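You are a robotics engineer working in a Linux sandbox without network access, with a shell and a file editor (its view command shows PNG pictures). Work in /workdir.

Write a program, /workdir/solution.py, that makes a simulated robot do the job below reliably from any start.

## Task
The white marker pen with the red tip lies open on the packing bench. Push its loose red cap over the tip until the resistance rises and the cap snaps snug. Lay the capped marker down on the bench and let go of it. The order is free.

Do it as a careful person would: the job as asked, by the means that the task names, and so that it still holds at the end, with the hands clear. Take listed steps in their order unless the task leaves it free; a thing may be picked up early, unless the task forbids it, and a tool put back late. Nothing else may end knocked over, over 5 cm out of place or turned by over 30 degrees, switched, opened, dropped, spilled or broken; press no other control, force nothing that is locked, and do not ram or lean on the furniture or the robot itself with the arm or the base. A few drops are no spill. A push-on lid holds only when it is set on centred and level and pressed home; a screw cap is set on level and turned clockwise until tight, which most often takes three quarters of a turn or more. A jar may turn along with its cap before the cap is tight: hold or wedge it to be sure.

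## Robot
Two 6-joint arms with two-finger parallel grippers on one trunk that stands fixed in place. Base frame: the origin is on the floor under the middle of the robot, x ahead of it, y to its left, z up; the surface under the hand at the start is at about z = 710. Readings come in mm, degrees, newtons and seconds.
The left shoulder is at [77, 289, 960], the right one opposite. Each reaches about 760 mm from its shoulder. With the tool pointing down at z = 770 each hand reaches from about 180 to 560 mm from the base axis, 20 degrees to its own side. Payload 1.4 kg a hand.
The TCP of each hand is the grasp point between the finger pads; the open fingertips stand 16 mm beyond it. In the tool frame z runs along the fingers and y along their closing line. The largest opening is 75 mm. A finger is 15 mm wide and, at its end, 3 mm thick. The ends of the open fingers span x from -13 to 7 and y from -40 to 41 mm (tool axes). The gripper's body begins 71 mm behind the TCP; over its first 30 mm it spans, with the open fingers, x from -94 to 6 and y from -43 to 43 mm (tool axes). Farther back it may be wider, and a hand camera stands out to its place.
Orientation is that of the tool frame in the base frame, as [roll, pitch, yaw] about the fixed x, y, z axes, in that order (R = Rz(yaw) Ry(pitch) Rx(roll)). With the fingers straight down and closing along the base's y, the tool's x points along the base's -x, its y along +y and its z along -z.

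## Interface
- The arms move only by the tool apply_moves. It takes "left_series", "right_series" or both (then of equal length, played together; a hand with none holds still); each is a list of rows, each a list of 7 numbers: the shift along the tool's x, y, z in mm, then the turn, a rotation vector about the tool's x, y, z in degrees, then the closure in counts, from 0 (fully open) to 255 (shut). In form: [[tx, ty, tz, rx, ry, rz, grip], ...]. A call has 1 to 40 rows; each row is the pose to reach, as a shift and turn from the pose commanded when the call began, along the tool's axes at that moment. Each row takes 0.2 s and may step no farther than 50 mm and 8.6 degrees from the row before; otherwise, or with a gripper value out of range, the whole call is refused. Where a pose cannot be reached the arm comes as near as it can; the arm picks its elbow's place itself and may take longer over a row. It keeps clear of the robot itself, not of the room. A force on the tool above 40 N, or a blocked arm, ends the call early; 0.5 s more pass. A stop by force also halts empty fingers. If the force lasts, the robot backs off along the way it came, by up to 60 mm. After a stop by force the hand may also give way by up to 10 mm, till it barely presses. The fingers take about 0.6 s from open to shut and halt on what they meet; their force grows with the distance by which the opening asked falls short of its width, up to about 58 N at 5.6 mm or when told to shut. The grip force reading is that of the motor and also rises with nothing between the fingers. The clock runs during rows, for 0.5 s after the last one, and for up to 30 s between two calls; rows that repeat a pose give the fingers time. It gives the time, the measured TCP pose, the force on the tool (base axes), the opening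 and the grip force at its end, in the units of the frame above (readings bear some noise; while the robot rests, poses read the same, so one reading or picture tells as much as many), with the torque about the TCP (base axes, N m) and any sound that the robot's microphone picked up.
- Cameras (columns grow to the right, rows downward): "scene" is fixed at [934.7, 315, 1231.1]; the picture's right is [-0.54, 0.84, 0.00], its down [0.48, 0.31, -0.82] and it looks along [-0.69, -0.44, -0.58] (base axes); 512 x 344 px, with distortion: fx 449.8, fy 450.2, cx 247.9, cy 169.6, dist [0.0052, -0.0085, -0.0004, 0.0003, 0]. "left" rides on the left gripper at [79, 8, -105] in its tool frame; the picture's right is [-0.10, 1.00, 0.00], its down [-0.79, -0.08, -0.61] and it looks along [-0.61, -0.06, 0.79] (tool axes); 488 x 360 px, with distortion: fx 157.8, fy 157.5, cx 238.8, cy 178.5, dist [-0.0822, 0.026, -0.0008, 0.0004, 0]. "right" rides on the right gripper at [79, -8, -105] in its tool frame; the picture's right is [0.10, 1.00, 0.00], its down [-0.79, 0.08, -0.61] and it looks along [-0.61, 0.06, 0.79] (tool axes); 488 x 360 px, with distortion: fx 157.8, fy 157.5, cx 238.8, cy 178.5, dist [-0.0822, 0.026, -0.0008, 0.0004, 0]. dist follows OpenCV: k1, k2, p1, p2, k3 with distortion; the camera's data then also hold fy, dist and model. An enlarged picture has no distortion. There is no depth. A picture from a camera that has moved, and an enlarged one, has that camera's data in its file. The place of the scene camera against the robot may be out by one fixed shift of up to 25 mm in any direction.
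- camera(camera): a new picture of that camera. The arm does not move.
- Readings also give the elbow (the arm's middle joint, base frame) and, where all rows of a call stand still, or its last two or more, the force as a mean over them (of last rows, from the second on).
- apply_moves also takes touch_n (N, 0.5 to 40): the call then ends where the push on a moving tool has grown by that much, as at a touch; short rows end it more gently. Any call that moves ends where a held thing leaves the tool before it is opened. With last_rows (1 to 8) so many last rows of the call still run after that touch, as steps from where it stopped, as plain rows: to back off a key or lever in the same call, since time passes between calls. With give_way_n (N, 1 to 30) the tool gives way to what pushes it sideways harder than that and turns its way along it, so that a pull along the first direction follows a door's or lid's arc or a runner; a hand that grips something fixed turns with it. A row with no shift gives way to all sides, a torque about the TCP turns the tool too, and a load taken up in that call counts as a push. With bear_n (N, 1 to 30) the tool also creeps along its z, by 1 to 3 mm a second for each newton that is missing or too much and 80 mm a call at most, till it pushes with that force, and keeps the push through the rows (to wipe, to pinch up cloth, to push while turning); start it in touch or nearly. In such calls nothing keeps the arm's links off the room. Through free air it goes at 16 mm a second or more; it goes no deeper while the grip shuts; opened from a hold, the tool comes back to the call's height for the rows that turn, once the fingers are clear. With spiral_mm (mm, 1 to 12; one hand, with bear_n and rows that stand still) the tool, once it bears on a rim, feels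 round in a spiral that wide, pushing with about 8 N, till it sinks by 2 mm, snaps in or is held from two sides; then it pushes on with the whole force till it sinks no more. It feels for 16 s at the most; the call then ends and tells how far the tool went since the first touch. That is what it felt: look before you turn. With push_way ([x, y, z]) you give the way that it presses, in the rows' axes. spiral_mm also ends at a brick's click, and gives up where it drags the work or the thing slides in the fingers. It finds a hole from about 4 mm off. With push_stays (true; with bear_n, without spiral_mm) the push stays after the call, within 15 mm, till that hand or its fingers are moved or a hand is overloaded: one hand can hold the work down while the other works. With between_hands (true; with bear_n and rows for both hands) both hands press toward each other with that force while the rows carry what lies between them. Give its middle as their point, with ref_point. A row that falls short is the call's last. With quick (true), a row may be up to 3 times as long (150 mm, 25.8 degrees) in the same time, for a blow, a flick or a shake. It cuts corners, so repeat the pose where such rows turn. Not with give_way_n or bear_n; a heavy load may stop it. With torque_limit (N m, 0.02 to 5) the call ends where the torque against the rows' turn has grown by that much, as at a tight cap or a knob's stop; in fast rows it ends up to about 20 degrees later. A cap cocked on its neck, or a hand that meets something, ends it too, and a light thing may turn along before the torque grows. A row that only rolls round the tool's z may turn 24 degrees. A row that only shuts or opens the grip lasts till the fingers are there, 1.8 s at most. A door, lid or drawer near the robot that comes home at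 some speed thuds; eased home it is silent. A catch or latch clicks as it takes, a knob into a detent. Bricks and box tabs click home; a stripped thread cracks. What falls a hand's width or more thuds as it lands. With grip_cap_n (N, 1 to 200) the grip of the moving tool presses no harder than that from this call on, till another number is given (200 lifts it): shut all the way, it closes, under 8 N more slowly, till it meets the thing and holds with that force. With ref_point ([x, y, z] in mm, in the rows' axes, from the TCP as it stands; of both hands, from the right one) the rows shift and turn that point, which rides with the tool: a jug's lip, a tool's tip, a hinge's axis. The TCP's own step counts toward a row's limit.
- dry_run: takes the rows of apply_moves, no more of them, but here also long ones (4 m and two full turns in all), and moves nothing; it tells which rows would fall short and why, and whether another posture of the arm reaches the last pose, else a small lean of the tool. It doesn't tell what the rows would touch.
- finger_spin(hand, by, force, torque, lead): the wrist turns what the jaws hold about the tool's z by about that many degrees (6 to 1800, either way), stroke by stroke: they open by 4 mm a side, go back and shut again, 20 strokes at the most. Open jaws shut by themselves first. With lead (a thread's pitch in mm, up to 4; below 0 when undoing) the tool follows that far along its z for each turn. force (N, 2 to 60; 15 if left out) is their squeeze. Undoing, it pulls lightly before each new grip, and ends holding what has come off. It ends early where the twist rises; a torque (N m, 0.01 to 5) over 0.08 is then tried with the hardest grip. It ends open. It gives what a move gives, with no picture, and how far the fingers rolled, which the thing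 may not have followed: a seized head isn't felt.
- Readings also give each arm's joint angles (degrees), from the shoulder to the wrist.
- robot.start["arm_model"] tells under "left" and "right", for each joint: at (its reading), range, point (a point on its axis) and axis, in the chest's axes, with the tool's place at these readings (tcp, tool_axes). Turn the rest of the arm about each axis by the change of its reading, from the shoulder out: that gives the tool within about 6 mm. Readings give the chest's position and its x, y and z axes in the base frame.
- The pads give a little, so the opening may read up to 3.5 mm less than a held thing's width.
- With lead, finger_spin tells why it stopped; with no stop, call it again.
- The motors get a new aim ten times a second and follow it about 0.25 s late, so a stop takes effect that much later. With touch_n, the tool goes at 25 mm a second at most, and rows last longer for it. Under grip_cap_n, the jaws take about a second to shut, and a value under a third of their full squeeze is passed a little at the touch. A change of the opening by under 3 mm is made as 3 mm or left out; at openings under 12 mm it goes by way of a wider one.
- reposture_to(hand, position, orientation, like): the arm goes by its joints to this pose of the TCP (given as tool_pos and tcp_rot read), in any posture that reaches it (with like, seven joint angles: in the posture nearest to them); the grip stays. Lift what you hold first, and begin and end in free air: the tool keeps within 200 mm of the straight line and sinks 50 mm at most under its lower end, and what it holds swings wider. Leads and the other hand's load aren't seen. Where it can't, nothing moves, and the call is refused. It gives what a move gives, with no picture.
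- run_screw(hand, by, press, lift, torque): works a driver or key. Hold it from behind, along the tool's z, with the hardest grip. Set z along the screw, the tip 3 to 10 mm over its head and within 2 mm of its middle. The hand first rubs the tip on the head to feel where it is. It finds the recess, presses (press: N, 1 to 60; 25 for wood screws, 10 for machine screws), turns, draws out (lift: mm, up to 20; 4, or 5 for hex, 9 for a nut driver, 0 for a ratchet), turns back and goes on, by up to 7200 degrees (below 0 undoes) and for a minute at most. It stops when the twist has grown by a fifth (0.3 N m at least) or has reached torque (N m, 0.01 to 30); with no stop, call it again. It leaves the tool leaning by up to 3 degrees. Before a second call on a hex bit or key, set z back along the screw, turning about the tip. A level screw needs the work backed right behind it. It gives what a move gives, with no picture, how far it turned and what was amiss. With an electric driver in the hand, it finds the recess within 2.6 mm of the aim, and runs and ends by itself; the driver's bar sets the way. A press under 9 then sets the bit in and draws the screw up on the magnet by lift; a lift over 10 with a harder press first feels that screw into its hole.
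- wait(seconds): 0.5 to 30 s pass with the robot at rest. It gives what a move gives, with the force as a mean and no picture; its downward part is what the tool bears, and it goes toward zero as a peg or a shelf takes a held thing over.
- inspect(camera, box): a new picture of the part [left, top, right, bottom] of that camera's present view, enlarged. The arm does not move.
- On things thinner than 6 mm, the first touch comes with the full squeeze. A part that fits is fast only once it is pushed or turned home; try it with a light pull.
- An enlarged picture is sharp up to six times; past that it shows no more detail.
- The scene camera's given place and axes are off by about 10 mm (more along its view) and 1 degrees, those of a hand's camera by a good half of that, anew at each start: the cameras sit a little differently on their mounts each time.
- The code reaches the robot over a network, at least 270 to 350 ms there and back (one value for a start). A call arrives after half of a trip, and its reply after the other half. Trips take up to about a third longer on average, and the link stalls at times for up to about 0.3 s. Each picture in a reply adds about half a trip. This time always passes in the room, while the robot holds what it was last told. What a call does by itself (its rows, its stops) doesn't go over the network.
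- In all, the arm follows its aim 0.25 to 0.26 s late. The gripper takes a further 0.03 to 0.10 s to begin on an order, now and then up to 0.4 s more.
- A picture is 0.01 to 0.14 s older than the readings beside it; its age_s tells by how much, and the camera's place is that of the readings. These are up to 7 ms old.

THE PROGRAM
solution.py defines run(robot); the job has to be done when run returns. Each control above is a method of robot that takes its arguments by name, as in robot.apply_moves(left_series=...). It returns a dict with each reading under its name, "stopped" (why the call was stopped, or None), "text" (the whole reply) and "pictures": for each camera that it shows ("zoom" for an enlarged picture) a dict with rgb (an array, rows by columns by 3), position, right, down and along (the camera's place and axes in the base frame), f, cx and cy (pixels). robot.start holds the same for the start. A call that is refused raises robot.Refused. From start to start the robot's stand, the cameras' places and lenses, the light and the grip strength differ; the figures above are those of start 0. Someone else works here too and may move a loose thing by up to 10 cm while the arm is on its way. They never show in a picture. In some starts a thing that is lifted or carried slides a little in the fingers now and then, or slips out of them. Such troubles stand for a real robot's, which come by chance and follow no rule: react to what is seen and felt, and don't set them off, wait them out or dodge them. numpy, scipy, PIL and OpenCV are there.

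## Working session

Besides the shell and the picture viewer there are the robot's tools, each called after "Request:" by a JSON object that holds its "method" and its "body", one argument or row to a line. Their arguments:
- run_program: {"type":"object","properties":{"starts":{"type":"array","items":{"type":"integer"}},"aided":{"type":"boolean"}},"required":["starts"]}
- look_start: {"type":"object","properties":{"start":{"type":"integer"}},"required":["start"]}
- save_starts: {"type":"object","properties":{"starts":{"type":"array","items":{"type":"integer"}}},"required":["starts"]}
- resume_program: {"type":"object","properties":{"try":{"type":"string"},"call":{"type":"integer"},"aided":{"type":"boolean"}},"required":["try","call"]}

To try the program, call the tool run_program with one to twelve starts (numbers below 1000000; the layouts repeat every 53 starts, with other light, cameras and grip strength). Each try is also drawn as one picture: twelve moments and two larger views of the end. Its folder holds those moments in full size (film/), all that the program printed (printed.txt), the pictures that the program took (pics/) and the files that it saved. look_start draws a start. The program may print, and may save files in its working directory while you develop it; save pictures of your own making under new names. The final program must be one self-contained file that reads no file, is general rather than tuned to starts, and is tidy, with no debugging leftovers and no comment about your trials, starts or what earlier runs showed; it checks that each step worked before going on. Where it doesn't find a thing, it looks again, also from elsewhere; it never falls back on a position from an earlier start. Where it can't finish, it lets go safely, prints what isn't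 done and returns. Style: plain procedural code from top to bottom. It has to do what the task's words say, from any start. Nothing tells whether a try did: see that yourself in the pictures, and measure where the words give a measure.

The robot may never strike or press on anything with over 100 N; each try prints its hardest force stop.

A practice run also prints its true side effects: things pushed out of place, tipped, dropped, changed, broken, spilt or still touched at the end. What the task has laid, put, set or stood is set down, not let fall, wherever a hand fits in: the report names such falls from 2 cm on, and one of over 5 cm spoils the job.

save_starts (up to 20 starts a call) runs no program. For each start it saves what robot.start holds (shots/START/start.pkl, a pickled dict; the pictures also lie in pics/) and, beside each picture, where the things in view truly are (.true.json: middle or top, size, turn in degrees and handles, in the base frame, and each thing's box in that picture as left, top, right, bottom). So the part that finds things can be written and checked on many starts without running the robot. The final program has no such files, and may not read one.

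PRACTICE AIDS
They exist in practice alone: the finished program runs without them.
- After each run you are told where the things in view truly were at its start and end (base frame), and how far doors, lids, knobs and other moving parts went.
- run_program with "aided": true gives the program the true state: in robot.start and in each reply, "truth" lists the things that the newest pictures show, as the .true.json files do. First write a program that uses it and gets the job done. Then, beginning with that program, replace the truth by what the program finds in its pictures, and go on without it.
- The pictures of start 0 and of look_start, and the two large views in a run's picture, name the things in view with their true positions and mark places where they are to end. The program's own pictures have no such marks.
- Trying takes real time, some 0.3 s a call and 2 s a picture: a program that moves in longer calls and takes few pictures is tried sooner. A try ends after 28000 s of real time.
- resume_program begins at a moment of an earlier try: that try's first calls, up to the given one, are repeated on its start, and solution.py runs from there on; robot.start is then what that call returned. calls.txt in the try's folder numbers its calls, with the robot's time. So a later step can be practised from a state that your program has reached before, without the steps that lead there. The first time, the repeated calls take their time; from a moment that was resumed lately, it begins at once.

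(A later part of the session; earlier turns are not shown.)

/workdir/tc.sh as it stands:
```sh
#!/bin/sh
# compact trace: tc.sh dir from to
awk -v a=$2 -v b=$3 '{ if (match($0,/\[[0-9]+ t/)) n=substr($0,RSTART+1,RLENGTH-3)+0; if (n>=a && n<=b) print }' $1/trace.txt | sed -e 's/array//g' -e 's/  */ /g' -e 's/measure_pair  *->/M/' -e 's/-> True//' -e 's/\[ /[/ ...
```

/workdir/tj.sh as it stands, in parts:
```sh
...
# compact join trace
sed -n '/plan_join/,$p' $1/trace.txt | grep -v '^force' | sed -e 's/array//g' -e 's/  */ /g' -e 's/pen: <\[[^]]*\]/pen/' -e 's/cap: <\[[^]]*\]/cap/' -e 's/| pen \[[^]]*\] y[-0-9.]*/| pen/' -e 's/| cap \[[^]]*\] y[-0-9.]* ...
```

```bash
cd /workdir && for s in 1 3 24; do grep -E "measure_pair" runs/016_start$s/trace.txt | sed -e 's/  */ /g' -e 's/inhand.* F / F /' -e 's/measure_pair ->//' | cut -c1-150; echo; done; echo == 6; grep -E "sight|calibrate" runs/016_start6/trace.txt | cut -c1-110; echo == 30; ./tc.sh runs/016_start30 126 146 130;  ./tc.sh runs/016_start30 176 200 130
```

```text
 [37 t73]  az-70.9 el9.6 az107.7 el-17.1 ov 0.94 0.85 ov 0.93 0.33 MISFIT (69.5 6.8 7.7)  F [ 6.2 -1.3 -3.7] TRUEGAP 70.5
 [40 t82]  az-70.8 el9.9 az109.8 el-9.0 ov 0.96 0.85 ov 0.92 0.42 MISFIT (48.7 2.5 1.0)  F [-4.4 -0.4 2.5] TRUEGAP 48.8
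 [43 t86]  az-70.8 el10.1 az109.1 el-9.6 ov 0.97 0.86 ov 0.93 0.41 MISFIT (37.1 1.2 0.5)  F [ 4.5 -1.3 -3.2] TRUEGAP 36.2
 [46 t90]  az-70.6 el10.1 az108.8 el-10.9 ov 0.99 0.85 ov 0.84 0.40 MISFIT (17.6 3.7 1.0)  F [ 2.9 -0.5 -2.1] TRUEGAP 11.9
 [49 t94]  az-70.5 el10.6 az109.4 el-10.1 ov 0.99 0.85 ov 0.72 0.43 MISFIT (8.3 2.9 0.5)  F [-3.7 -1.4 1.9] TRUEGAP 3.1

 [38 t76]  az-71.8 el13.5 az109.3 el-16.6 ov 0.90 0.81 ov 0.91 0.00 MISFIT (73.9 12.2 3.3) 1view  F [ 5.3 -1.7 -2.4] TRUEGAP 77.4
 [41 t83]  az-72.1 el11.1 az108.4 el-12.4 ov 0.93 0.85 ov 0.27 0.38 MISFIT (50.0 3.9 1.4) 1view  F [ 3.1 -0.5 -2.5] TRUEGAP 53.7
 [44 t88]  az-72.1 el9.5 az107.9 el-10.9 ov 0.91 0.84 ov 0.08 0.44 MISFIT (37.7 3.0 1.4) 1view  F [ 0.8 -0.8 0.7] TRUEGAP 40.4
 [47 t96]  az-70.8 el7.7 az107.0 el-8.9 ov 0.93 0.84 ov 0.11 0.40 MISFIT (29.2 5.3 2.5) 1view  F [ 1.5 -3.7 3.3] TRUEGAP 29.2
 [50 t103]  az-70.1 el6.3 az110.8 el-7.2 ov 0.91 0.85 ov 0.44 0.38 MISFIT (37.6 8.9 1.2) 1view  F [-5.2 0.8 1.5] TRUEGAP 37.2
 [53 t108]  az-70.4 el5.0 az109.5 el-6.2 ov 0.97 0.85 ov 0.14 0.42 MISFIT (49.0 2.6 1.2) 1view  F [-4.1 0.6 1.8] TRUEGAP 48.5
 [56 t114]  az-69.8 el4.0 az109.6 el-5.3 ov 0.99 0.85 ov 0.11 0.47 MISFIT (40.7 2.4 1.4) 1view  F [ 1. -1.2 1.1] TRUEGAP 39.1
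 [59 t120]  az-69.2 el3.7 az110.0 el-3.5 ov 0.94 0.85 ov 0.04 0.31 MISFIT (15.2 0.8 0.8) 1view  F [-2.2 -0.8 -0.6] TRUEGAP 12.3

 [39 t80]  az-69.0 el7.4 az109.4 el-17.4 ov 0.89 0.88 ov 0.94 0.52 MISFIT (86.8 15.6 10.2)  F [ 4.9 -1.9 -2.1] TRUEGAP 81.2
 [42 t88]  az-68.7 el8.1 az111.0 el-6.3 ov 0.96 0.81 ov 0.95 0.60 MISFIT (45.7 3.0 1.8)  F [-4.3 0.7 1.5] TRUEGAP 44.7
 [45 t93]  az-68.7 el8.1 az111.4 el-7.9 ov 0.93 0.85 ov 0.93 0.60 MISFIT (35.9 3.6 0.2)  F [ 2.4 -1.3 -2.3] TRUEGAP 35.9
 [48 t98]  az-68.6 el8.2 az111.2 el-8.7 ov 0.96 0.84 ov 0.95 0.59 MISFIT (19.1 1.3 0.6)  F [ 4.4 -1.1 -3.4] TRUEGAP 13.6
 [51 t102]  az-68.7 el8.3 az111.0 el-9.0 ov 0.98 0.80 ov 0.85 0.61 MISFIT (5.6 2.3 0.7)  F [ 0.3 -1. 0.2] TRUEGAP 1.6

== 6
[1 t0] calibrate left -> True 
[2 t0] calibrate right -> True 
  [6 t8] sight scene cap -> <[494.6  40.5 743. ] az-34.7 el-87.6>  ov 0.98 sup 218/244 | pen [651.0, -10.0, 71
  [9 t16] sight right cap -> <[495.8  33.4 753.1] az-95.0 el-87.5>  ov 0.96 sup 175/205 | pen [651.0, -10.0, 7
  [21 t38] sight scene pen -> <[662.1  56.  712.7] az-91.0 el-0.7>  ov 0.93 sup 135/205 | pen [651.0, -10.0, 7
  [24 t47] sight left pen -> <[653.3  38.  724.4] az-88.0 el2.4>  ov 0.95 sup 102/134 | pen [651.0, -10.0, 719
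[64 t147] sight scene capped pen -> None  | pen [658.0, -10.0, 719.0] y-155.0 t90 | cap [680.0, -58.0, 719.0] 
[66 t147] sight left capped pen -> None  | pen [658.0, -10.0, 719.0] y-155.0 t90 | cap [680.0, -58.0, 719.0] y
[67 t147] sight right capped pen -> None 
[71 t154] sight left capped pen -> None  | pen [658.0, -10.0, 719.0] y-155.0 t90 | cap [680.0, -58.0, 719.0] y
[73 t154] sight scene capped pen -> None  | pen [658.0, -10.0, 719.0] y-155.0 t90 | cap [680.0, -58.0, 719.0] 
[76 t161] sight left capped pen -> <[648.8  40.9 726.7] az-62.4 el3.3>  ov 0.98 sup 156/181 | pen [658.0, -10.
== 30
 [126 t275] reach right 10  q [41.8 53.8 74.6 30.9 95.6 11. ] F [4.5 3.5 -2.8] w 17.1 err [-0.2 -0.1 -2.4] [-0.4 0.1 -0. ]
[126 t275] pick_up right cap -> held 
[127 t279] travel right 35  q [26.1 27.4 120. 12.1 92. 5.5] F [-2.3 -0.4 -0.5] w 16.9
 [129 t279] sight scene pen -> <[384.1 -144.7 725.7] az60.3 el-1.3> ov 0.96 sup 149/242 | pen [419.0, -106.0, 719.0] y-30.0 t90 | 
 [130 t284] travel right 70  q [6.8 -14.5 127.9 46.6 85.7 -12.3] F [2.4 0.2 0.7] w 16.9
 [131 t290] travel left  q [57.5 57.2 54.5 64.3 130.4 78.4] F [-5.2 11.9 -0.5] w 56.8
 [133 t290] sight left pen -> <[386.8 -146.5 714.2] az59.4 el1.1> ov 0.92 sup 120/138 | pen [419.0, -106.0, 719.0] y-30.0 t90 | ca
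 [135 t294] reach left 4.0 2 -> False q [57.6 57.4 53.9 64.5 130.5 78.4] F [-2.7 6.5 -0.5] w 56.8 err [-12.4 26.5 64.5] [0. 6.9 -0
[135 t294] pick_up left pen -> missed 
[136 t299] travel left 70  q [6.2 -15.4 128.7 46.7 85.2 -13.3] F [3.8 -0.7 2.1] w 56.8
[137 t303] travel right 35  q [26. 27.4 120.1 13.1 91.9 5.9] F [-2.2 -2. 1.2] w 16.9
 [139 t303] sight scene pen -> <[384.3 -144.6 726.1] az60.3 el-1.2> ov 0.96 sup 149/234 | pen [419.0, -106.0, 719.0] y-30.0 t90 | 
 [140 t308] travel right 70  q [6.5 -14.6 128.3 46.4 85.2 -13. ] F [2.8 0.9 0.2] w 16.9
 [141 t314] travel left  q [57.5 57.6 53.7 64.9 130.7 78.5] F [-3.1 6.7 0.5] w 56.8
 [143 t314] sight left pen -> <[386.8 -146.9 714.5] az59.2 el1.1> ov 0.93 sup 117/137 | pen [419.0, -106.0, 719.0] y-30.0 t90 | ca
 [145 t318] reach left 4.0 2 -> False q [57.5 58. 52.9 64.8 130.6 78.6] F [-1. 5.4 0. ] w 56.8 err [-10.5 25.6 64.2] [-0.2 6.7 -0.
[145 t318] pick_up left pen -> missed 
[146 t324] travel left 70  q [6.4 -14.5 128.1 46.4 85.6 -13. ] F [2.5 -1.4 1.1] w 56.8
[176 t396] travel left 70  q [6.3 -15.5 128.5 47. 85.6 -12.7] F [2.6 -1.5 1.2] w 56.8
[177 t400] travel right 35  q [26.3 28. 119.5 13.2 92.1 6. ] F [-3.2 -1.8 0.7] w 16.9
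 [179 t400] sight scene pen -> <[384. -144.8 725.6] az60.4 el-1.4> ov 0.96 sup 146/239 | pen [419.0, -106.0, 719.0] y-30.0 t90 | c
 [180 t405] travel right 70  q [6.5 -15. 128.3 46.4 85.5 -12.7] F [1.5 1.6 0.6] w 16.9
 [181 t410] travel left  q [57.7 56.7 54.5 64.7 130. 78.1] F [-4.3 13. -1.1] w 56.8
 [183 t410] sight left pen -> <[385.9 -147. 715.1] az59.2 el0.9> ov 0.93 sup 121/140 | pen [419.0, -106.0, 719.0] y-30.0 t90 | cap
 [185 t414] reach left 4.0 2 -> False q [57.8 58.2 54.1 63.6 130.7 78.2] F [-1. 3. 0.9] w 56.8 err [-11.9 25. 57.2] [0.4 6.7 -0.8]
[185 t414] pick_up left pen -> missed 
[186 t416] travel left 70  q [57.8 58.2 54. 63.6 130.8 78.2] F [-2. 3.8 0.8] w 56.8
 [188 t416] sight scene pen -> <[384.3 -144.6 726. ] az60.3 el-1.2> ov 0.96 sup 143/173 | pen [419.0, -106.0, 719.0] y-30.0 t90 | 
 [189 t418] travel left  q [58.2 59.9 53. 64.3 131.7 79.2] F [-3. 8.2 1.1] w 56.8
 [191 t418] sight left pen -> <[387.3 -148. 715.6] az59.2 el0.8> ov 0.94 sup 128/147 | pen [419.0, -106.0, 719.0] y-30.0 t90 | cap
 [193 t423] reach left 4.0 2  q [59.5 68.6 49.3 55.8 136.2 81.1] F [-0.8 2. 1.2] w 56.8 err [0.5 0.6 -2.1] [-0.4 0. 0.1]
 [194 t423] track left pen -> <[390.8 -150.8 717.5] az59.3 el0.8> ov 0.93 sup 153/196 | pen [419.0, -106.0, 719.0] y-30.0 t90 | ca
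 [195 t426] reach left 4.0 2  q [59.7 73. 46.3 54.7 136.6 80.9] F [-1.3 3.8 1.3] w 56.8 err [-1.5 -0.3 1.3] [0.3 -0.1 -0.3]
 [196 t426] track left pen -> <[392.5 -152. 717.7] az59.5 el0.8> ov 0.91 sup 150/197 | pen [419.0, -106.0, 719.0] y-30.0 t90 | cap
 [198 t430] reach left 2.5 2 8  q [59.5 76.9 43.6 53.3 136.6 81.5] F [-2. 3.4 2.6] w 56.8 err [0.3 -2.3 3.9] [-0.3 -0.4 0.1]
 [199 t433] set_grip left 0 200 8 -> None q [59.5 77.6 42.4 54.8 136.9 81.5] F [-1.2 -2. 2.6] w 16.5
```

```bash
cd /workdir && ls && wc -l src/*.py && cat build.sh && cat src/a_head.py src/b_geom.py
```

```text
an3.py
an4.py
an5.py
asm.py
build.sh
cond.py
dbg.py
dev.py
e1.py
e2.py
e3.py
e4.py
evflip.py
evj.py
faults.py
faults_body.py
final.py
joins
kin.py
lib0.py
m.png
m2.png
m_h.png
m_scene.png
m_z.png
mkfaults.py
mkjoin.py
mkpairs.py
mo.py
mont.py
ov.py
ov2.py
ov3.py
pairs.pkl
pics
reach.py
replay.py
runs
shots
solution.py
src
src_v12
start0
t1.py
t10.py
t11.pkl
t11.py
t12.py
t13.py
t14.py
t15.py
t16.py
t17.py
t2.py
t3.py
t4.py
t5.py
t6.py
t7.py
t8.py
t9.py
tab.py
tail.py
tc.sh
tips0.py
tj.sh
tr.py
   18 src/a_head.py
  108 src/b_geom.py
  250 src/c_vision.py
  206 src/d_robot.py
   93 src/e_find.py
  208 src/f_pick.py
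  250 src/g_join.py
   48 src/h_run.py
 1181 total
#!/bin/sh
cd /workdir
cat src/*.py > final.py
case "$1" in
  final) cp final.py solution.py;;
  faults) shift; python3 mkfaults.py "$@"; cat final.py tail.py faults.py > solution.py;;
  *) cat final.py tail.py > solution.py;;
esac
python3 -c "import ast;ast.parse(open('/workdir/solution.py').read())"
"""Caps the marker: one hand holds the pen, the other pushes the cap on, then the pen is laid down.

Lengths are in mm, angles in degrees. A pose is a pair (position, rotation matrix). The z axis of
the pen runs from its butt to its tip, that of the cap from its closed end to its mouth.
"""
import itertools

import cv2
import numpy as np
from scipy.spatial.transform import Rotation

HANDS = ("left", "right")
OTHER = {"left": "right", "right": "left"}
UP = np.array([0.0, 0.0, 1.0])
BENCH_Z = 710.0
ATTEMPTS = 10

state = {}


# ---------------------------------------------------------------- geometry

def unit(v):
    v = np.asarray(v, float)
    return v / np.maximum(np.linalg.norm(v, axis=-1, keepdims=True), 1e-9)


def turn(vector):
    return Rotation.from_rotvec(vector, degrees=True).as_matrix()


def turn_of(matrix):
    return Rotation.from_matrix(matrix).as_rotvec(degrees=True)


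def turn_onto(a, b):
    """Rotation vector of the shortest turn from direction a to direction b."""
    axis = np.cross(a, b)
    return unit(axis) * np.degrees(np.arctan2(np.linalg.norm(axis), np.dot(a, b)))


def heading(azimuth, elevation=0.0):
    a, e = np.radians(azimuth), np.radians(elevation)
    return np.array([np.cos(a) * np.cos(e), np.sin(a) * np.cos(e), np.sin(e)])


def frame_along(z, x_hint=UP):
    z = unit(z)
    y = np.cross(z, x_hint)
    y = unit(y if np.linalg.norm(y) > 1e-3 else np.cross(z, [1.0, 0.0, 0.0]))
    return np.column_stack([np.cross(y, z), y, z])


def compose(a, b):
    return a[0] + a[1] @ b[0], a[1] @ b[1]


def inverse(a):
    return -a[1].T @ a[0], a[1].T


def along(pose, distance):
    return pose[0] + distance * pose[1][:, 2]


def nudge(pose, shift, vector, pivot):
    rotation = turn(vector)
    return pivot + rotation @ (pose[0] - pivot) + shift, rotation @ pose[1]


def tool_rotation(azimuth, lean, roll=0.0):
    """Fingers down, leaning towards the azimuth (which lowers the camera), then rolled about it."""
    return turn([0, 0, azimuth]) @ turn([roll, 0, 0]) @ turn([0, -lean, 0]) @ np.diag([-1.0, 1.0, -1.0])


# ---------------------------------------------------------------- arm model

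JOINTS = [0, 1, 3, 4, 5, 6]


def load_arm(start, hand):
    model = start["arm_model"][hand]
    chest, axes = np.array(start["chest position"]), np.array(start["chest axes"]).T
    return {"at": np.array(model["at"])[JOINTS],
            "range": np.array(model["range"])[JOINTS].T,
            "axis": unit(np.array(model["axis"])[JOINTS] @ axes.T),
            "point": np.array(model["point"])[JOINTS] @ axes.T + chest,
            "tcp": axes @ model["tcp"] + chest,
            "rotation": Rotation.from_matrix(axes @ np.array(model["tool_axes"]).T).as_matrix()}


def forward(hand, q):
    """Tool positions, rotations, Jacobians (per radian) and joint points for rows of joint angles."""
    arm, q = state[hand], np.atleast_2d(q)
    rotation, shift = np.tile(np.eye(3), (len(q), 1, 1)), np.zeros((len(q), 3))
    axes, points = [], []
    for axis, point, angle in zip(arm["axis"], arm["point"], (q - arm["at"]).T):
        axes.append(rotation @ axis)
        points.append(rotation @ point + shift)
        rotation = rotation @ turn(np.outer(angle, axis))
        shift = points[-1] - rotation @ point
    tcp = rotation @ arm["tcp"] + shift
    axes, points = np.stack(axes, 1), np.stack(points, 1)
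    jacobian = np.concatenate([np.cross(axes, tcp[:, None] - points), axes], 2).transpose(0, 2, 1)
    return tcp, rotation @ arm["rotation"], jacobian, points


def pose_at(hand, q):
    position, rotation = forward(hand, q)[:2]
    return position[0], rotation[0]


def solve_joints(hand, poses, seed, rounds=25):
    """Joint angles for each pose, and by how much each is missed."""
    positions, rotations = np.array([p[0] for p in poses]), np.array([p[1] for p in poses])
    q = np.tile(np.array(seed, float), (len(poses), 1))
    weight = np.array([1, 1, 1, 200, 200, 200.0])
    for _ in range(rounds):
        position, rotation, jacobian, _ = forward(hand, q)
        miss = np.c_[positions - position, np.radians(turn_of(rotations @ rotation.transpose(0, 2, 1)))] * weight
        jacobian = jacobian * weight[:, None]
        normal = jacobian.transpose(0, 2, 1) @ jacobian + 150 * np.eye(6)
        step = np.degrees(np.linalg.solve(normal, jacobian.transpose(0, 2, 1) @ miss[..., None])[..., 0])
        step *= 25 / np.maximum(np.abs(step).max(1, keepdims=True), 25)
        q = np.clip(q + step, *state[hand]["range"])
    return q, np.linalg.norm(miss, axis=1)
```

```bash
cd /workdir && cat src/c_vision.py
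```

```text
# ---------------------------------------------------------------- shapes and their outlines in a picture

PEN_LENGTH, SHOULDER, PEN_RADIUS = 119.0, 89.0, 9.2
CAP_LENGTH, CAP_RADIUS = 46.0, 9.1
LENGTH = {"pen": PEN_LENGTH, "cap": CAP_LENGTH, "capped pen": SHOULDER + CAP_LENGTH, "open fingers": 0.0}
FULL_OPENING = 75.0


def revolve(profile):
    angles = np.radians(np.arange(0, 360, 10))
    return np.array([[r * np.cos(a), r * np.sin(a), z] for z, r in profile for a in angles])


def block(*ranges):
    return np.array(list(itertools.product(*ranges)), float)


FINGER = np.array([[5.5, 0, 16], [5.8, 2.8, 16.8], [-5, 0, 16], [-46, 0, -30], [6.5, 0, -30], [6.5, 10.7, -30]])
BARREL = revolve([(8, PEN_RADIUS), (SHOULDER, PEN_RADIUS)])
BUTT = revolve([(0, 7.7), (1.5, PEN_RADIUS), (8, PEN_RADIUS)])
CAP_END = revolve([(0, 7.5)])
CAP_BODY = revolve([(0, 7.5), (3, 8.5), (6, CAP_RADIUS), (CAP_LENGTH, CAP_RADIUS)])
PARTS = {
    "pen": [BUTT, revolve([(SHOULDER, 6.35), (102.5, 6.35), (111, 3.7)]),
            revolve([(111, 2.0), (116, 2.0), (PEN_LENGTH, 0.6)])],
    "cap": [CAP_BODY, block((10.6, 12), (-2.5, 2.5), (4.5, 38)), block((8, 12), (-2.5, 2.5), (4.5, 10))],
    "capped pen": [BUTT, [0, 0, SHOULDER + CAP_LENGTH] - CAP_BODY],
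    "open fingers": [(FINGER + [0, FULL_OPENING / 2, 0]) * [1, side, 1] for side in (-1, 1)]}


def middle_of(name, pose):
    return along(pose, LENGTH[name] / 2)


def barrel_of(things):
    return things.get("pen", things.get("capped pen"))


def project(view, points):
    local = (np.asarray(points) - view["pose"][0]) @ view["pose"][1]
    return view["centre"] + view["f"] * local[..., :2] / np.maximum(local[..., 2:], 1.0)


def ray(view, pixel):
    return view["pose"][1] @ unit(np.append((np.asarray(pixel) - view["centre"]) / view["f"], 1.0))


def hull_distance(view, pose, part, pixels):
    """Signed distance in pixels to the outline of a convex part; negative inside."""
    corners = cv2.convexHull(project(view, pose[0] + part @ pose[1].T).astype(np.float32))[:, 0].astype(float)
    sides = np.roll(corners, -1, 0) - corners
    normals = unit(np.c_[sides[:, 1], -sides[:, 0]])
    return (pixels @ normals.T - (corners * normals).sum(1)).max(1)


def outline_distances(view, things, pixels):
    """Signed distances of pixels to what the things show of red, and of white."""
    barrel = white = red = np.full(len(pixels), 1e4)
    pen = barrel_of(things)
    if pen is not None:
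        barrel = white = hull_distance(view, pen, BARREL, pixels)
        camera_z = (view["pose"][0] - pen[0]) @ pen[1][:, 2]
    for name, pose in things.items():
        for part in PARTS[name]:
            distance = hull_distance(view, pose, part, pixels)
            if pen is not None and (camera_z < 8 if part is BUTT else camera_z > SHOULDER):
                white = np.maximum(white, -distance)
            else:
                distance = np.maximum(distance, -barrel)
            red = np.minimum(red, distance)
    return red, white


def colour_masks(rgb, blur):
    r, g, b = cv2.GaussianBlur(rgb.astype(np.float32), (0, 0), blur).transpose(2, 0, 1)
    redness = (r - np.maximum(g, b)) / (r + g + 8)
    count, labels = cv2.connectedComponents((redness > 0.24).astype(np.uint8))
    strong = np.bincount(labels[redness > 0.36], minlength=count) > 0.2 * np.bincount(labels.ravel())
    red = strong[labels] & (labels > 0)
    white = (b > 0.7 * np.maximum(r, g)) & (g > 0.35 * np.median(g))
    return red, white & ~red


def sharpen(rgb, points, normals, inward, outward):
    """Moves each point along its normal onto the steepest change of colour."""
    inside = ((points > 8) & (points < np.array(rgb.shape[1::-1]) - 9)).all(1)
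    points, normals = points[inside], normals[inside]
    if not len(points):
        return points, normals
    offsets = np.arange(-inward - 0.5, outward + 0.51, 0.25)
    image = cv2.GaussianBlur(rgb.astype(np.float32), (0, 0), 0.8)
    profile = 0
    for side in (-1.5, 0, 1.5):
        at = (points + side * normals[:, ::-1] * [1, -1])[:, None] + offsets[:, None] * normals[:, None]
        profile = profile + cv2.remap(image, at.astype(np.float32), None, cv2.INTER_LINEAR)
    offsets = offsets[2:-2]
    change = np.linalg.norm(profile[:, 4:] - profile[:, :-4], axis=2) * np.exp(-(offsets - offsets.mean()) ** 2 / 24)
    return points + offsets[change.argmax(1), None] * normals, normals


def border(rgb, mask):
    """Edge points around a mask, and their outward normals."""
    mask = cv2.morphologyEx(mask.astype(np.uint8), cv2.MORPH_OPEN, np.ones((3, 3), np.uint8))
    contours = [c[:, 0] for c in cv2.findContours(mask, cv2.RETR_EXTERNAL, cv2.CHAIN_APPROX_NONE)[0] if len(c) > 24]
    if not contours:
        return np.zeros((0, 2)), np.zeros((0, 2))
    points = np.vstack(contours).astype(float)
    tangents = unit(np.vstack([np.roll(c, -3, 0) - np.roll(c, 3, 0) for c in contours]))
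    every = max(2, len(points) // 300)
    return sharpen(rgb, points[::every], tangents[::every, ::-1] * [-1, 1], 2.5, 4.5)


def barrel_border(view, pen):
    """Edge points along both sides of the white barrel, sought near where the pose puts them."""
    axis = pen[0] + np.outer(np.arange(12, SHOULDER - 3, 2.0), pen[1][:, 2])
    sideways = unit(np.cross(pen[1][:, 2], view["pose"][0] - pen[0]))
    facing = np.cross(sideways, pen[1][:, 2])
    cosine = min(PEN_RADIUS / ((view["pose"][0] - pen[0]) @ facing), 0.99)
    points, normals = [], []
    for side in (-1, 1):
        line = project(view, axis + PEN_RADIUS * (cosine * facing + side * np.sqrt(1 - cosine ** 2) * sideways))
        normal = unit(line[-1] - line[0])[::-1] * [1, -1]
        points.append(line)
        normals.append(np.tile(normal * np.sign(normal @ (line[0] - project(view, axis[0]))), (len(line), 1)))
    points, normals = sharpen(view["rgb"], np.vstack(points), np.vstack(normals), 4, 4)
    keep = sample(view["white"], points - 7 * normals)
    return points[keep], normals[keep]


def sample(mask, pixels):
    """The mask's values at the pixels; False outside the picture."""
    pixels = np.round(pixels).astype(int)
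    clipped = np.clip(pixels, 0, np.array(mask.shape[::-1]) - 1)
    return mask[clipped[..., 1], clipped[..., 0]] & (pixels == clipped).all(-1)


def make_view(picture, pose):
    rgb, f, centre = picture["rgb"], picture["f"], np.array([picture["cx"], picture["cy"]])
    if "dist" in picture:
        given = np.array([[f, 0, centre[0]], [0, picture.get("fy", f), centre[1]], [0, 0, 1]])
        ideal = np.array([[f, 0, centre[0]], [0, f, centre[1]], [0, 0, 1]])
        rgb = cv2.undistort(rgb, given, np.array(picture["dist"]), None, ideal)
    red, white = colour_masks(rgb, 0.5 if "dist" in picture else 1.0)
    return {"pose": pose, "f": f, "centre": centre, "rgb": rgb, "red": red, "white": white,
            "edges": [border(rgb, red), (np.zeros((0, 2)), np.zeros((0, 2)))]}


def edge_misses(view, things):
    """How far each edge point is off the outline, and whether it faces the same way as the outline."""
    (red, red_normals), (white, white_normals) = view["edges"]
    points, normals = np.vstack([red, white]), np.vstack([red_normals, white_normals])
    pixels = np.vstack([points, points + normals])
    is_red = np.arange(len(points)) < len(red)
    miss, ahead = np.where(is_red, *np.reshape(outline_distances(view, things, pixels), (2, 2, -1)))
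    cap = things.get("cap")
    if cap is not None and (view["pose"][0] - cap[0]) @ cap[1][:, 2] < 0:
        # The glossy end of the cap often mirrors grey, so the red may stop at its rim.
        rim, rim_ahead = -hull_distance(view, cap, CAP_END, pixels).reshape(2, -1)
        at_rim = is_red & (rim_ahead - rim > 0.6) & ((np.abs(rim) < np.abs(miss)) | (ahead - miss < 0.6))
        miss, ahead = np.where(at_rim, [rim, rim_ahead], [miss, ahead])
    return miss, ahead - miss > 0.6


def fit(view, things, spreads, reach=30.0, rounds=12):
    """Moves the things until their outlines lie on the edges in the view.

    The spreads say how far each thing may stray from its given pose (shift, tilt, roll), and reach
    from how many pixels away an edge may pull at first. Things without a spread stay as they are."""
    spread = np.concatenate([np.repeat(values, (3, 2, 1)) for values in spreads.values()])

    def placed(x):
        moved = dict(things)
        for name, c in zip(spreads, x.reshape(-1, 6)):
            position, rotation = things[name]
            moved[name] = nudge((position, rotation @ turn([0, 0, c[5]])), c[:3], rotation[:, :2] @ c[3:5],
                                middle_of(name, things[name]))
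        return moved

    x = np.zeros(len(spread))
    for scale in np.r_[np.geomspace(reach, 1.0, rounds - 2), 1.0, 1.0]:
        miss, facing = edge_misses(view, placed(x))
        slopes = np.column_stack([(edge_misses(view, placed(x + 0.1 * e))[0] - miss) / 0.1 for e in np.eye(len(x))])
        weight = facing / (1 + (miss / scale) ** 2) ** 2 / (2.0 * scale) ** 2 * (np.abs(slopes).max(1) < 20)
        normal = slopes.T @ (weight[:, None] * slopes) + np.diag(spread ** -2.0)
        step = np.linalg.solve(normal, slopes.T @ (weight * miss) + x / spread ** 2)
        x -= step / max(1.0, np.abs(step).max() / 12)
    return placed(x)


def best_fit(view, starts, spreads, reach, rounds=9):
    return max((fit(view, things, spreads, reach, rounds) for things in starts), key=lambda things: support(view, things))


def support(view, things):
    """How many edge points lie on the things' outline; the nearer, the more each counts."""
    miss, facing = edge_misses(view, things)
    return float(np.sum(facing / (1 + miss ** 2)))


def overlap(view, things, name, first_part=0):
    """The share of a thing's red parts that is red in the view, less any red just around them."""
    pose, parts = things[name], PARTS[name][first_part:]
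    corners = project(view, pose[0] + np.vstack(parts) @ pose[1].T)
    pitch = max(1.0, np.ptp(corners, axis=0).max() / 90)
    low = np.maximum(corners.min(0) - 6 * pitch, -200)
    high = np.minimum(corners.max(0) + 6 * pitch, np.array(view["red"].shape[::-1]) + 200)
    if (high - low < 2 * pitch).any():
        return 0.0
    pixels = np.stack(np.meshgrid(*[np.arange(a, b, pitch) for a, b in zip(low, high)]), -1).reshape(-1, 2)
    everything = outline_distances(view, things, pixels)[0]
    own = np.min([hull_distance(view, pose, part, pixels) for part in parts], 0)
    seen = sample(view["red"], pixels)
    expected = (own < 0) & (everything < 0)
    stray = seen & (everything > 1) & (own < 4 * pitch)
    return float(np.sum(seen & expected) / max(1, expected.sum() + stray.sum()))


def polish(view, things, spreads):
    """Refines a close fit, now with the edges of the white barrel too."""
    if barrel_of(things) is not None:
        view = dict(view, edges=[view["edges"][0], barrel_border(view, barrel_of(things))])
    return fit(view, things, spreads, 3.0, 6)


def with_clip(view, things, spread):
    """Fits the cap with its clip at several places around it and keeps the best."""
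    position, rotation = things["cap"]
    starts = [dict(things, cap=(position, rotation @ turn([0, 0, roll]))) for roll in range(0, 360, 45)]
    return best_fit(view, starts, {"cap": spread}, 8.0, 7)


def slide_onto_red(view, things, names):
    """Shifts the named things across the view to where their red parts best cover the red in it."""
    red = view["red"][::3, ::3].astype(np.float32)
    rows, columns = red.shape
    pixels = 3.0 * np.stack(np.meshgrid(np.arange(columns), np.arange(rows)), -1).reshape(-1, 2)
    others = {name: pose for name, pose in things.items() if name not in names}
    if others:
        red *= outline_distances(view, others, pixels)[0].reshape(red.shape) > 4
    distance = outline_distances(view, {name: things[name] for name in names}, pixels)[0].reshape(red.shape)
    template = cv2.GaussianBlur((distance < 0) - 0.6 * ((distance >= 0) & (distance < 9)), (0, 0), 1.5)
    pad = 60
    match = cv2.matchTemplate(np.pad(red, pad), template.astype(np.float32), cv2.TM_CCORR)
    shift = 3.0 * (np.array(cv2.minMaxLoc(match)[3]) - pad)
    middle = np.mean([middle_of(name, things[name]) for name in names], 0)
    depth = (middle - view["pose"][0]) @ view["pose"][1][:, 2]
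    move = view["pose"][1][:, :2] @ shift * depth / view["f"]
    return {name: (pose[0] + move * (name in names), pose[1]) for name, pose in things.items()}
```

```bash
cd /workdir && cat src/d_robot.py src/e_find.py
```

```text
# ---------------------------------------------------------------- moving

STIFFNESS = np.array([80.0, 80.0, 80.0, 10.0, 10.0, 10.0])   # of each joint, N m per radian
PLAY = np.array([0.15, 0.65, 0.3, 0.3, 0.35, 0.3])           # how far friction makes each joint trail

# Balls (centre in the tool frame, radius) that enclose fingers, camera, rack and motor.
HAND_BALLS = np.array([[0, 0, 4, 12], [-12, 0, -22, 24], [-30, 0, -52, 40], [86, 0, -114, 16], [45, 0, -120, 10],
                       [-78, 32, -80, 20], [-78, -32, -80, 20], [-10, 32, -80, 20], [-10, -32, -80, 20],
                       [-44, 0, -120, 42], [-44, 0, -166, 45]], float)


def read(reply):
    for hand in HANDS:
        arm = state[hand]
        rotation = Rotation.from_euler("xyz", reply[hand + "_tcp_rot"], degrees=True).as_matrix()
        arm["pose"] = np.array(reply[hand + "_tool_pos"], float), rotation
        arm["q"] = solve_joints(hand, [arm["pose"]], np.array(reply[hand + "_joint angles"])[JOINTS], 3)[0][0]
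        arm["width"] = reply[hand + "_width"]
        arm["force"] = np.array(reply[hand + "_wrist_force"])
    return reply


def balls(hand, q, loaded=True):
    """Centres (for each row of joint angles) and radii of balls around the hand, the arm and what it holds."""
    position, rotation, _, points = forward(hand, q)
    local, radii = HAND_BALLS[:, :3], HAND_BALLS[:, 3]
    for name, pose in state[hand]["holds"].items() if loaded else ():
        local = np.vstack([local, [along(pose, z) for z in np.linspace(8, LENGTH[name] - 8, 5)]])
        radii = np.r_[radii, [9.0] * 5]
    forearm = np.stack([points[:, 2] + share * (points[:, 3] - points[:, 2]) for share in (0.25, 0.5, 0.75, 1)], 1)
    return (np.concatenate([forearm, position[:, None] + local @ rotation.transpose(0, 2, 1)], 1),
            np.r_[[42.0] * 4, radii])


def height(hand, q):
    """Height of the lowest part over the bench, or over the goods that line its right side."""
    centres, radii = balls(hand, q)
    goods = np.clip(2 * (radii - 230 - centres[..., 1]), 0, 90)
    return (centres[..., 2] - radii - goods).min(1) - BENCH_Z


def room_between(hand, q, other_q, loaded=True):
    """Least distance between this arm and the other, for every pair of their rows of joint angles."""
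    (a, a_radii), (b, b_radii) = balls(hand, q, loaded), balls(OTHER[hand], other_q, loaded)
    distances = np.linalg.norm(a[:, None, :, None] - b[None, :, None], axis=-1) - a_radii[:, None] - b_radii
    return distances.min((2, 3))


def joint_margin(hand, q):
    """Distance to the nearest joint limit; the elbow's limit is the stretched arm."""
    low, high = state[hand]["range"]
    return np.minimum(q - low - [0, 0, 12, 0, 0, 0], high - q).min(-1)


def play_rows(robot, paths, **options):
    """Sends joint commands, a list of equal length for each moving hand, as rows of tool poses."""
    for first in range(0, len(next(iter(paths.values()))), 40):
        series = {}
        for hand, path in paths.items():
            arm = state[hand]
            back = inverse(pose_at(hand, arm["q"] + arm["lead"]))
            steps = [compose(back, pose) for pose in zip(*forward(hand, path[first:first + 40])[:2])]
            series[hand + "_series"] = [[*map(float, p), *map(float, turn_of(r)), arm["grip"]] for p, r in steps]
        reply = read(robot.apply_moves(**series, **options))
        for hand, path in paths.items():
            state[hand]["lead"] = path[:first + 40][-1] - state[hand]["q"]
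        if reply["stopped"]:
            for hand in paths:
                state[hand]["lead"] = np.zeros(6)
            return False
    return True


def spread_out(hand, stations, pace):
    """Joint commands through the stations, about pace mm apart and slower at both ends."""
    fine = np.vstack([np.linspace(a, b, 20, endpoint=False) for a, b in zip(stations, stations[1:])] + [stations[-1]])
    position, rotation = forward(hand, fine)[:2]
    turns = np.linalg.norm(turn_of(rotation[1:] @ rotation[:-1].transpose(0, 2, 1)), axis=1)
    lengths = np.maximum(np.linalg.norm(np.diff(position, axis=0), axis=1), 5 * turns)
    way = np.r_[0, np.cumsum(lengths + 1e-6)]
    share = np.linspace(0, 1, int(np.ceil(1.3 * way[-1] / pace)) + 1)[1:]
    share -= 0.3 * np.sin(2 * np.pi * share) / (2 * np.pi)
    return np.column_stack([np.interp(share * way[-1], way, joint) for joint in fine.T])


def move(robot, hand, stations, pace=25.0, **options):
    """Moves through free air along joint stations, taking up each joint's play first."""
    arm = state[hand]
    arm["lead"] = np.clip(arm["lead"], -PLAY, PLAY)
    before = arm["q"]
    last_leg = stations[-1] - (stations[-2] if len(stations) > 1 else before)
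    lead = np.where(np.abs(last_leg) > 0.06, np.sign(last_leg) * PLAY, arm["lead"])
    path = np.vstack([before, spread_out(hand, [before, *stations], pace), stations[-1]]) + lead
    arrived = play_rows(robot, {hand: path}, **options)
    if arrived:
        follows = (arm["q"] - before) * np.sign(last_leg) > 0.1
        arm["lead"] = np.where(follows, lead, arm["lead"])
    return arrived


def joints_for(hand, pose):
    return solve_joints(hand, [pose], state[hand]["q"])[0][0]


def reach(robot, hand, pose, tolerance=3.0, tries=3, pace=15.0):
    """Goes to a nearby pose and corrects until the readings agree with it. Tells whether it got near."""
    q = joints_for(hand, pose)
    for _ in range(tries):
        if not move(robot, hand, [q], pace):
            return False
        miss = np.linalg.norm(state[hand]["pose"][0] - pose_at(hand, q)[0])
        if miss < tolerance:
            break
    return miss < tolerance + 15


def raised(hand, q, clearance):
    position, rotation = pose_at(hand, q)
    rise = max(0.0, clearance - height(hand, q)[0])
    return solve_joints(hand, [(position + rise * UP, rotation)], q)[0][0]


def travel(robot, hand, q, clearance=60.0):
    """Goes to a far posture: up from the bench, across, and down again."""
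    now = state[hand]["q"]
    for extra in range(0, 160, 20):
        stations = [raised(hand, end, clearance + extra) for end in (now, q)]
        if height(hand, np.linspace(*stations, 15)).min() > clearance - 8:
            break
    return move(robot, hand, stations + [q] * bool(np.abs(q - stations[1]).max() > 0.5))


def closure(opening):
    return int(round(255 * (1 - opening / FULL_OPENING)))


def set_grip(robot, hand, opening, force=200, rows=3):
    state[hand]["grip"] = closure(opening)
    command = state[hand]["q"] + state[hand]["lead"]
    play_rows(robot, {hand: np.tile(command, (rows, 1))}, grip_cap_n=force)


# ---------------------------------------------------------------- cameras

def picture_pose(picture):
    axes = np.array([picture["right"], picture["down"], picture["along"]]).T
    return np.array(picture["position"], float), Rotation.from_matrix(axes).as_matrix()


def camera_pose(camera):
    if camera == "scene":
        return state["scene"]["pose"]
    return compose(state[camera]["pose"], state[camera]["mount"])


def wide_view(robot, camera):
    return make_view(robot.camera(camera=camera)["pictures"][camera], camera_pose(camera))


def close_view(robot, camera, points, margin):
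    """An enlarged view of the points and of margin mm around them."""
    lens, pose = state[camera]["lens"], camera_pose(camera)
    local = (np.array(points) - pose[0]) @ pose[1]
    local = np.vstack([local + [x * margin, y * margin, 0] for x in (-1, 1) for y in (-1, 1)])
    flat = np.clip(local[:, :2] / np.maximum(local[:, 2:], 20), -1.5, 1.5)
    square = (flat ** 2).sum(1, keepdims=True)
    k1, k2 = lens.get("dist", (0, 0))[:2]
    pixels = [lens["cx"], lens["cy"]] + lens["f"] * flat * (1 + k1 * square + k2 * square ** 2)
    size = np.array(lens["rgb"].shape[1::-1])
    half = size * np.clip((np.ptp(pixels, axis=0) / size).max(), 1 / 6, 1) / 2
    middle = np.clip((pixels.min(0) + pixels.max(0)) / 2, half, size - half)
    box = [int(round(v)) for v in (*(middle - half), *(middle + half))]
    return make_view(robot.inspect(camera=camera, box=box)["pictures"]["zoom"], pose)


def ends(things):
    return [along(pose, z) for name, pose in things.items() for z in (0, LENGTH[name])]


def calibrate(robot, hand):
    """Finds where the hand's camera really sits from the outline of the open fingertips."""
    arm = state[hand]
    tips = [arm["pose"][0] + arm["pose"][1] @ [5, side * FULL_OPENING / 2, 10] for side in (-1, 1)]
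    view = dict(close_view(robot, hand, tips, 22), pose=arm["mount"])
    brightness = cv2.GaussianBlur(view["rgb"].max(2).astype(np.float32), (0, 0), 1.0)
    view["edges"][0] = border(view["rgb"], (brightness < 0.5 * np.percentile(brightness, 60)) & ~view["red"])
    starts = [{"open fingers": (np.array([x, 0.0, -x]), np.eye(3))} for x in (0, -5, 5)]
    best = best_fit(view, starts, {"open fingers": (5, 0.3, 0.3)}, 15.0, 12)
    if support(view, best) < 0.25 * len(view["edges"][0][0]) or np.linalg.norm(best["open fingers"][0]) > 18:
        return False
    arm["mount"] = compose(inverse(best["open fingers"]), arm["mount"])
    return True


def set_up(robot):
    state.clear()
    for hand in HANDS:
        state[hand] = dict(load_arm(robot.start, hand), lead=np.zeros(6), grip=0, holds={})
    read(robot.start)
    pictures = robot.start["pictures"]
    state["scene"] = {"lens": pictures["scene"], "pose": picture_pose(pictures["scene"])}
    for hand in HANDS:
        state[hand]["lens"] = pictures[hand]
        state[hand]["mount"] = compose(inverse(state[hand]["pose"]), picture_pose(pictures[hand]))


# ---------------------------------------------------------------- finding things on the bench

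SEARCH_AREA = np.array([[150.0, -290.0], [950.0, 400.0]])


def stands(pose):
    return bool(abs(pose[1][2, 2]) > 0.7)


def on_plane(view, pixel, z):
    direction = ray(view, pixel)
    return view["pose"][0] + direction * (z - view["pose"][0][2]) / min(direction[2], -0.05)


def red_spots(view):
    """Pixel, area in square mm and place on the bench of each red patch of a likely size."""
    _, _, stats, centres = cv2.connectedComponentsWithStats(view["red"].astype(np.uint8))
    spots = []
    for pixel, count in zip(centres[1:], stats[1:, cv2.CC_STAT_AREA]):
        place = on_plane(view, pixel, BENCH_Z + PEN_RADIUS)
        area = count * ((place - view["pose"][0]) @ view["pose"][1][:, 2] / view["f"]) ** 2
        if 25 < area < 2500 and (place[:2] > SEARCH_AREA[0]).all() and (place[:2] < SEARCH_AREA[1]).all():
            spots.append((pixel, area, place))
    return sorted(spots, key=lambda spot: -spot[1])[:30]


def streak(view, place):
    """The direction in which a white barrel leads away from a place on the bench, or None."""
    ways = np.array([heading(azimuth) for azimuth in range(0, 360, 3)])
    axis = place + np.linspace(24, 78, 14)[:, None, None] * ways
    sideways = unit(np.cross(ways, view["pose"][0] - place))
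    contrast = sum(sign * sample(view["white"], project(view, axis + offset * sideways)).mean(0)
                   for offset, sign in ((-16, -1), (-5, 1), (0, 1), (5, 1), (16, -1)))
    return ways[contrast.argmax()] if contrast.max() > 1.2 else None


def guesses(view, name):
    """Rough poses: a red patch is a cap, standing or lying, or either end of a pen."""
    poses = []
    for pixel, area, place in red_spots(view):
        way = streak(view, place)
        if name == "cap" and area > 170:
            upright = on_plane(view, pixel, BENCH_Z + CAP_LENGTH / 2)
            axes = [(upright, -UP)] + [(place, heading(a)) for a in range(0, 360, 20)]
            poses += [(middle - CAP_LENGTH / 2 * axis, frame_along(axis)) for middle, axis in axes]
        elif name != "cap" and way is not None:
            poses += [(place - 4 * way, frame_along(way)), (place + (LENGTH[name] - 20) * way, frame_along(-way))]
    return sorted(poses, key=lambda pose: -overlap(view, {name: pose}, name))


def refine(view, name, pose):
    spread = (15, 5, 0.1)
    things = fit(view, {name: pose}, {name: spread})
    return (with_clip(view, things, (5, 3, 20)) if name == "cap" else polish(view, things, {name: spread}))[name]


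def convincing(view, things, name):
    if name == "cap":
        return overlap(view, things, name) > 0.65
    barrel = project(view, [along(things[name], z) for z in np.linspace(15, SHOULDER - 5, 20)])
    white = cv2.dilate(view["white"].astype(np.uint8), np.ones((9, 9))) > 0
    return overlap(view, things, name) > (0.55 if name == "pen" else 0.7) and sample(white, barrel).mean() > 0.4


def sight(robot, camera, name):
    """Searches one camera's whole view for a thing on the bench. Gives its pose or None."""
    wide, visited = wide_view(robot, camera), []
    for rough in guesses(wide, name):
        place = middle_of(name, rough)
        if len(visited) == 4 or any(np.linalg.norm(place - other) < 35 for other in visited):
            continue
        visited.append(place)
        view = close_view(robot, camera, ends({name: rough}), 30)
        near = [pose for pose in guesses(view, name) if np.linalg.norm(middle_of(name, pose) - place) < 45]
        upright = [pose for pose in near if stands(pose)][:1]
        lying = [pose for pose in near if not stands(pose)][:6]
        fitted = [refine(view, name, pose) for pose in upright + lying]
        fitted = [pose for pose in fitted if convincing(view, {name: pose}, name)
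                  and abs(middle_of(name, pose)[2] - BENCH_Z - 15) < 70]
        if fitted:
            return max(fitted, key=lambda pose: support(view, {name: pose}))
    return None


def track(robot, camera, name, pose):
    """Measures a thing again close to where it is expected. Gives its pose or None."""
    view = close_view(robot, camera, ends({name: pose}), 22)
    spreads = {name: (8, 3, 10)}
    things = best_fit(view, [{name: pose}, slide_onto_red(view, {name: pose}, [name])], spreads, 20.0, 12)
    things = polish(view, things, spreads)
    return things[name] if convincing(view, things, name) else None
```

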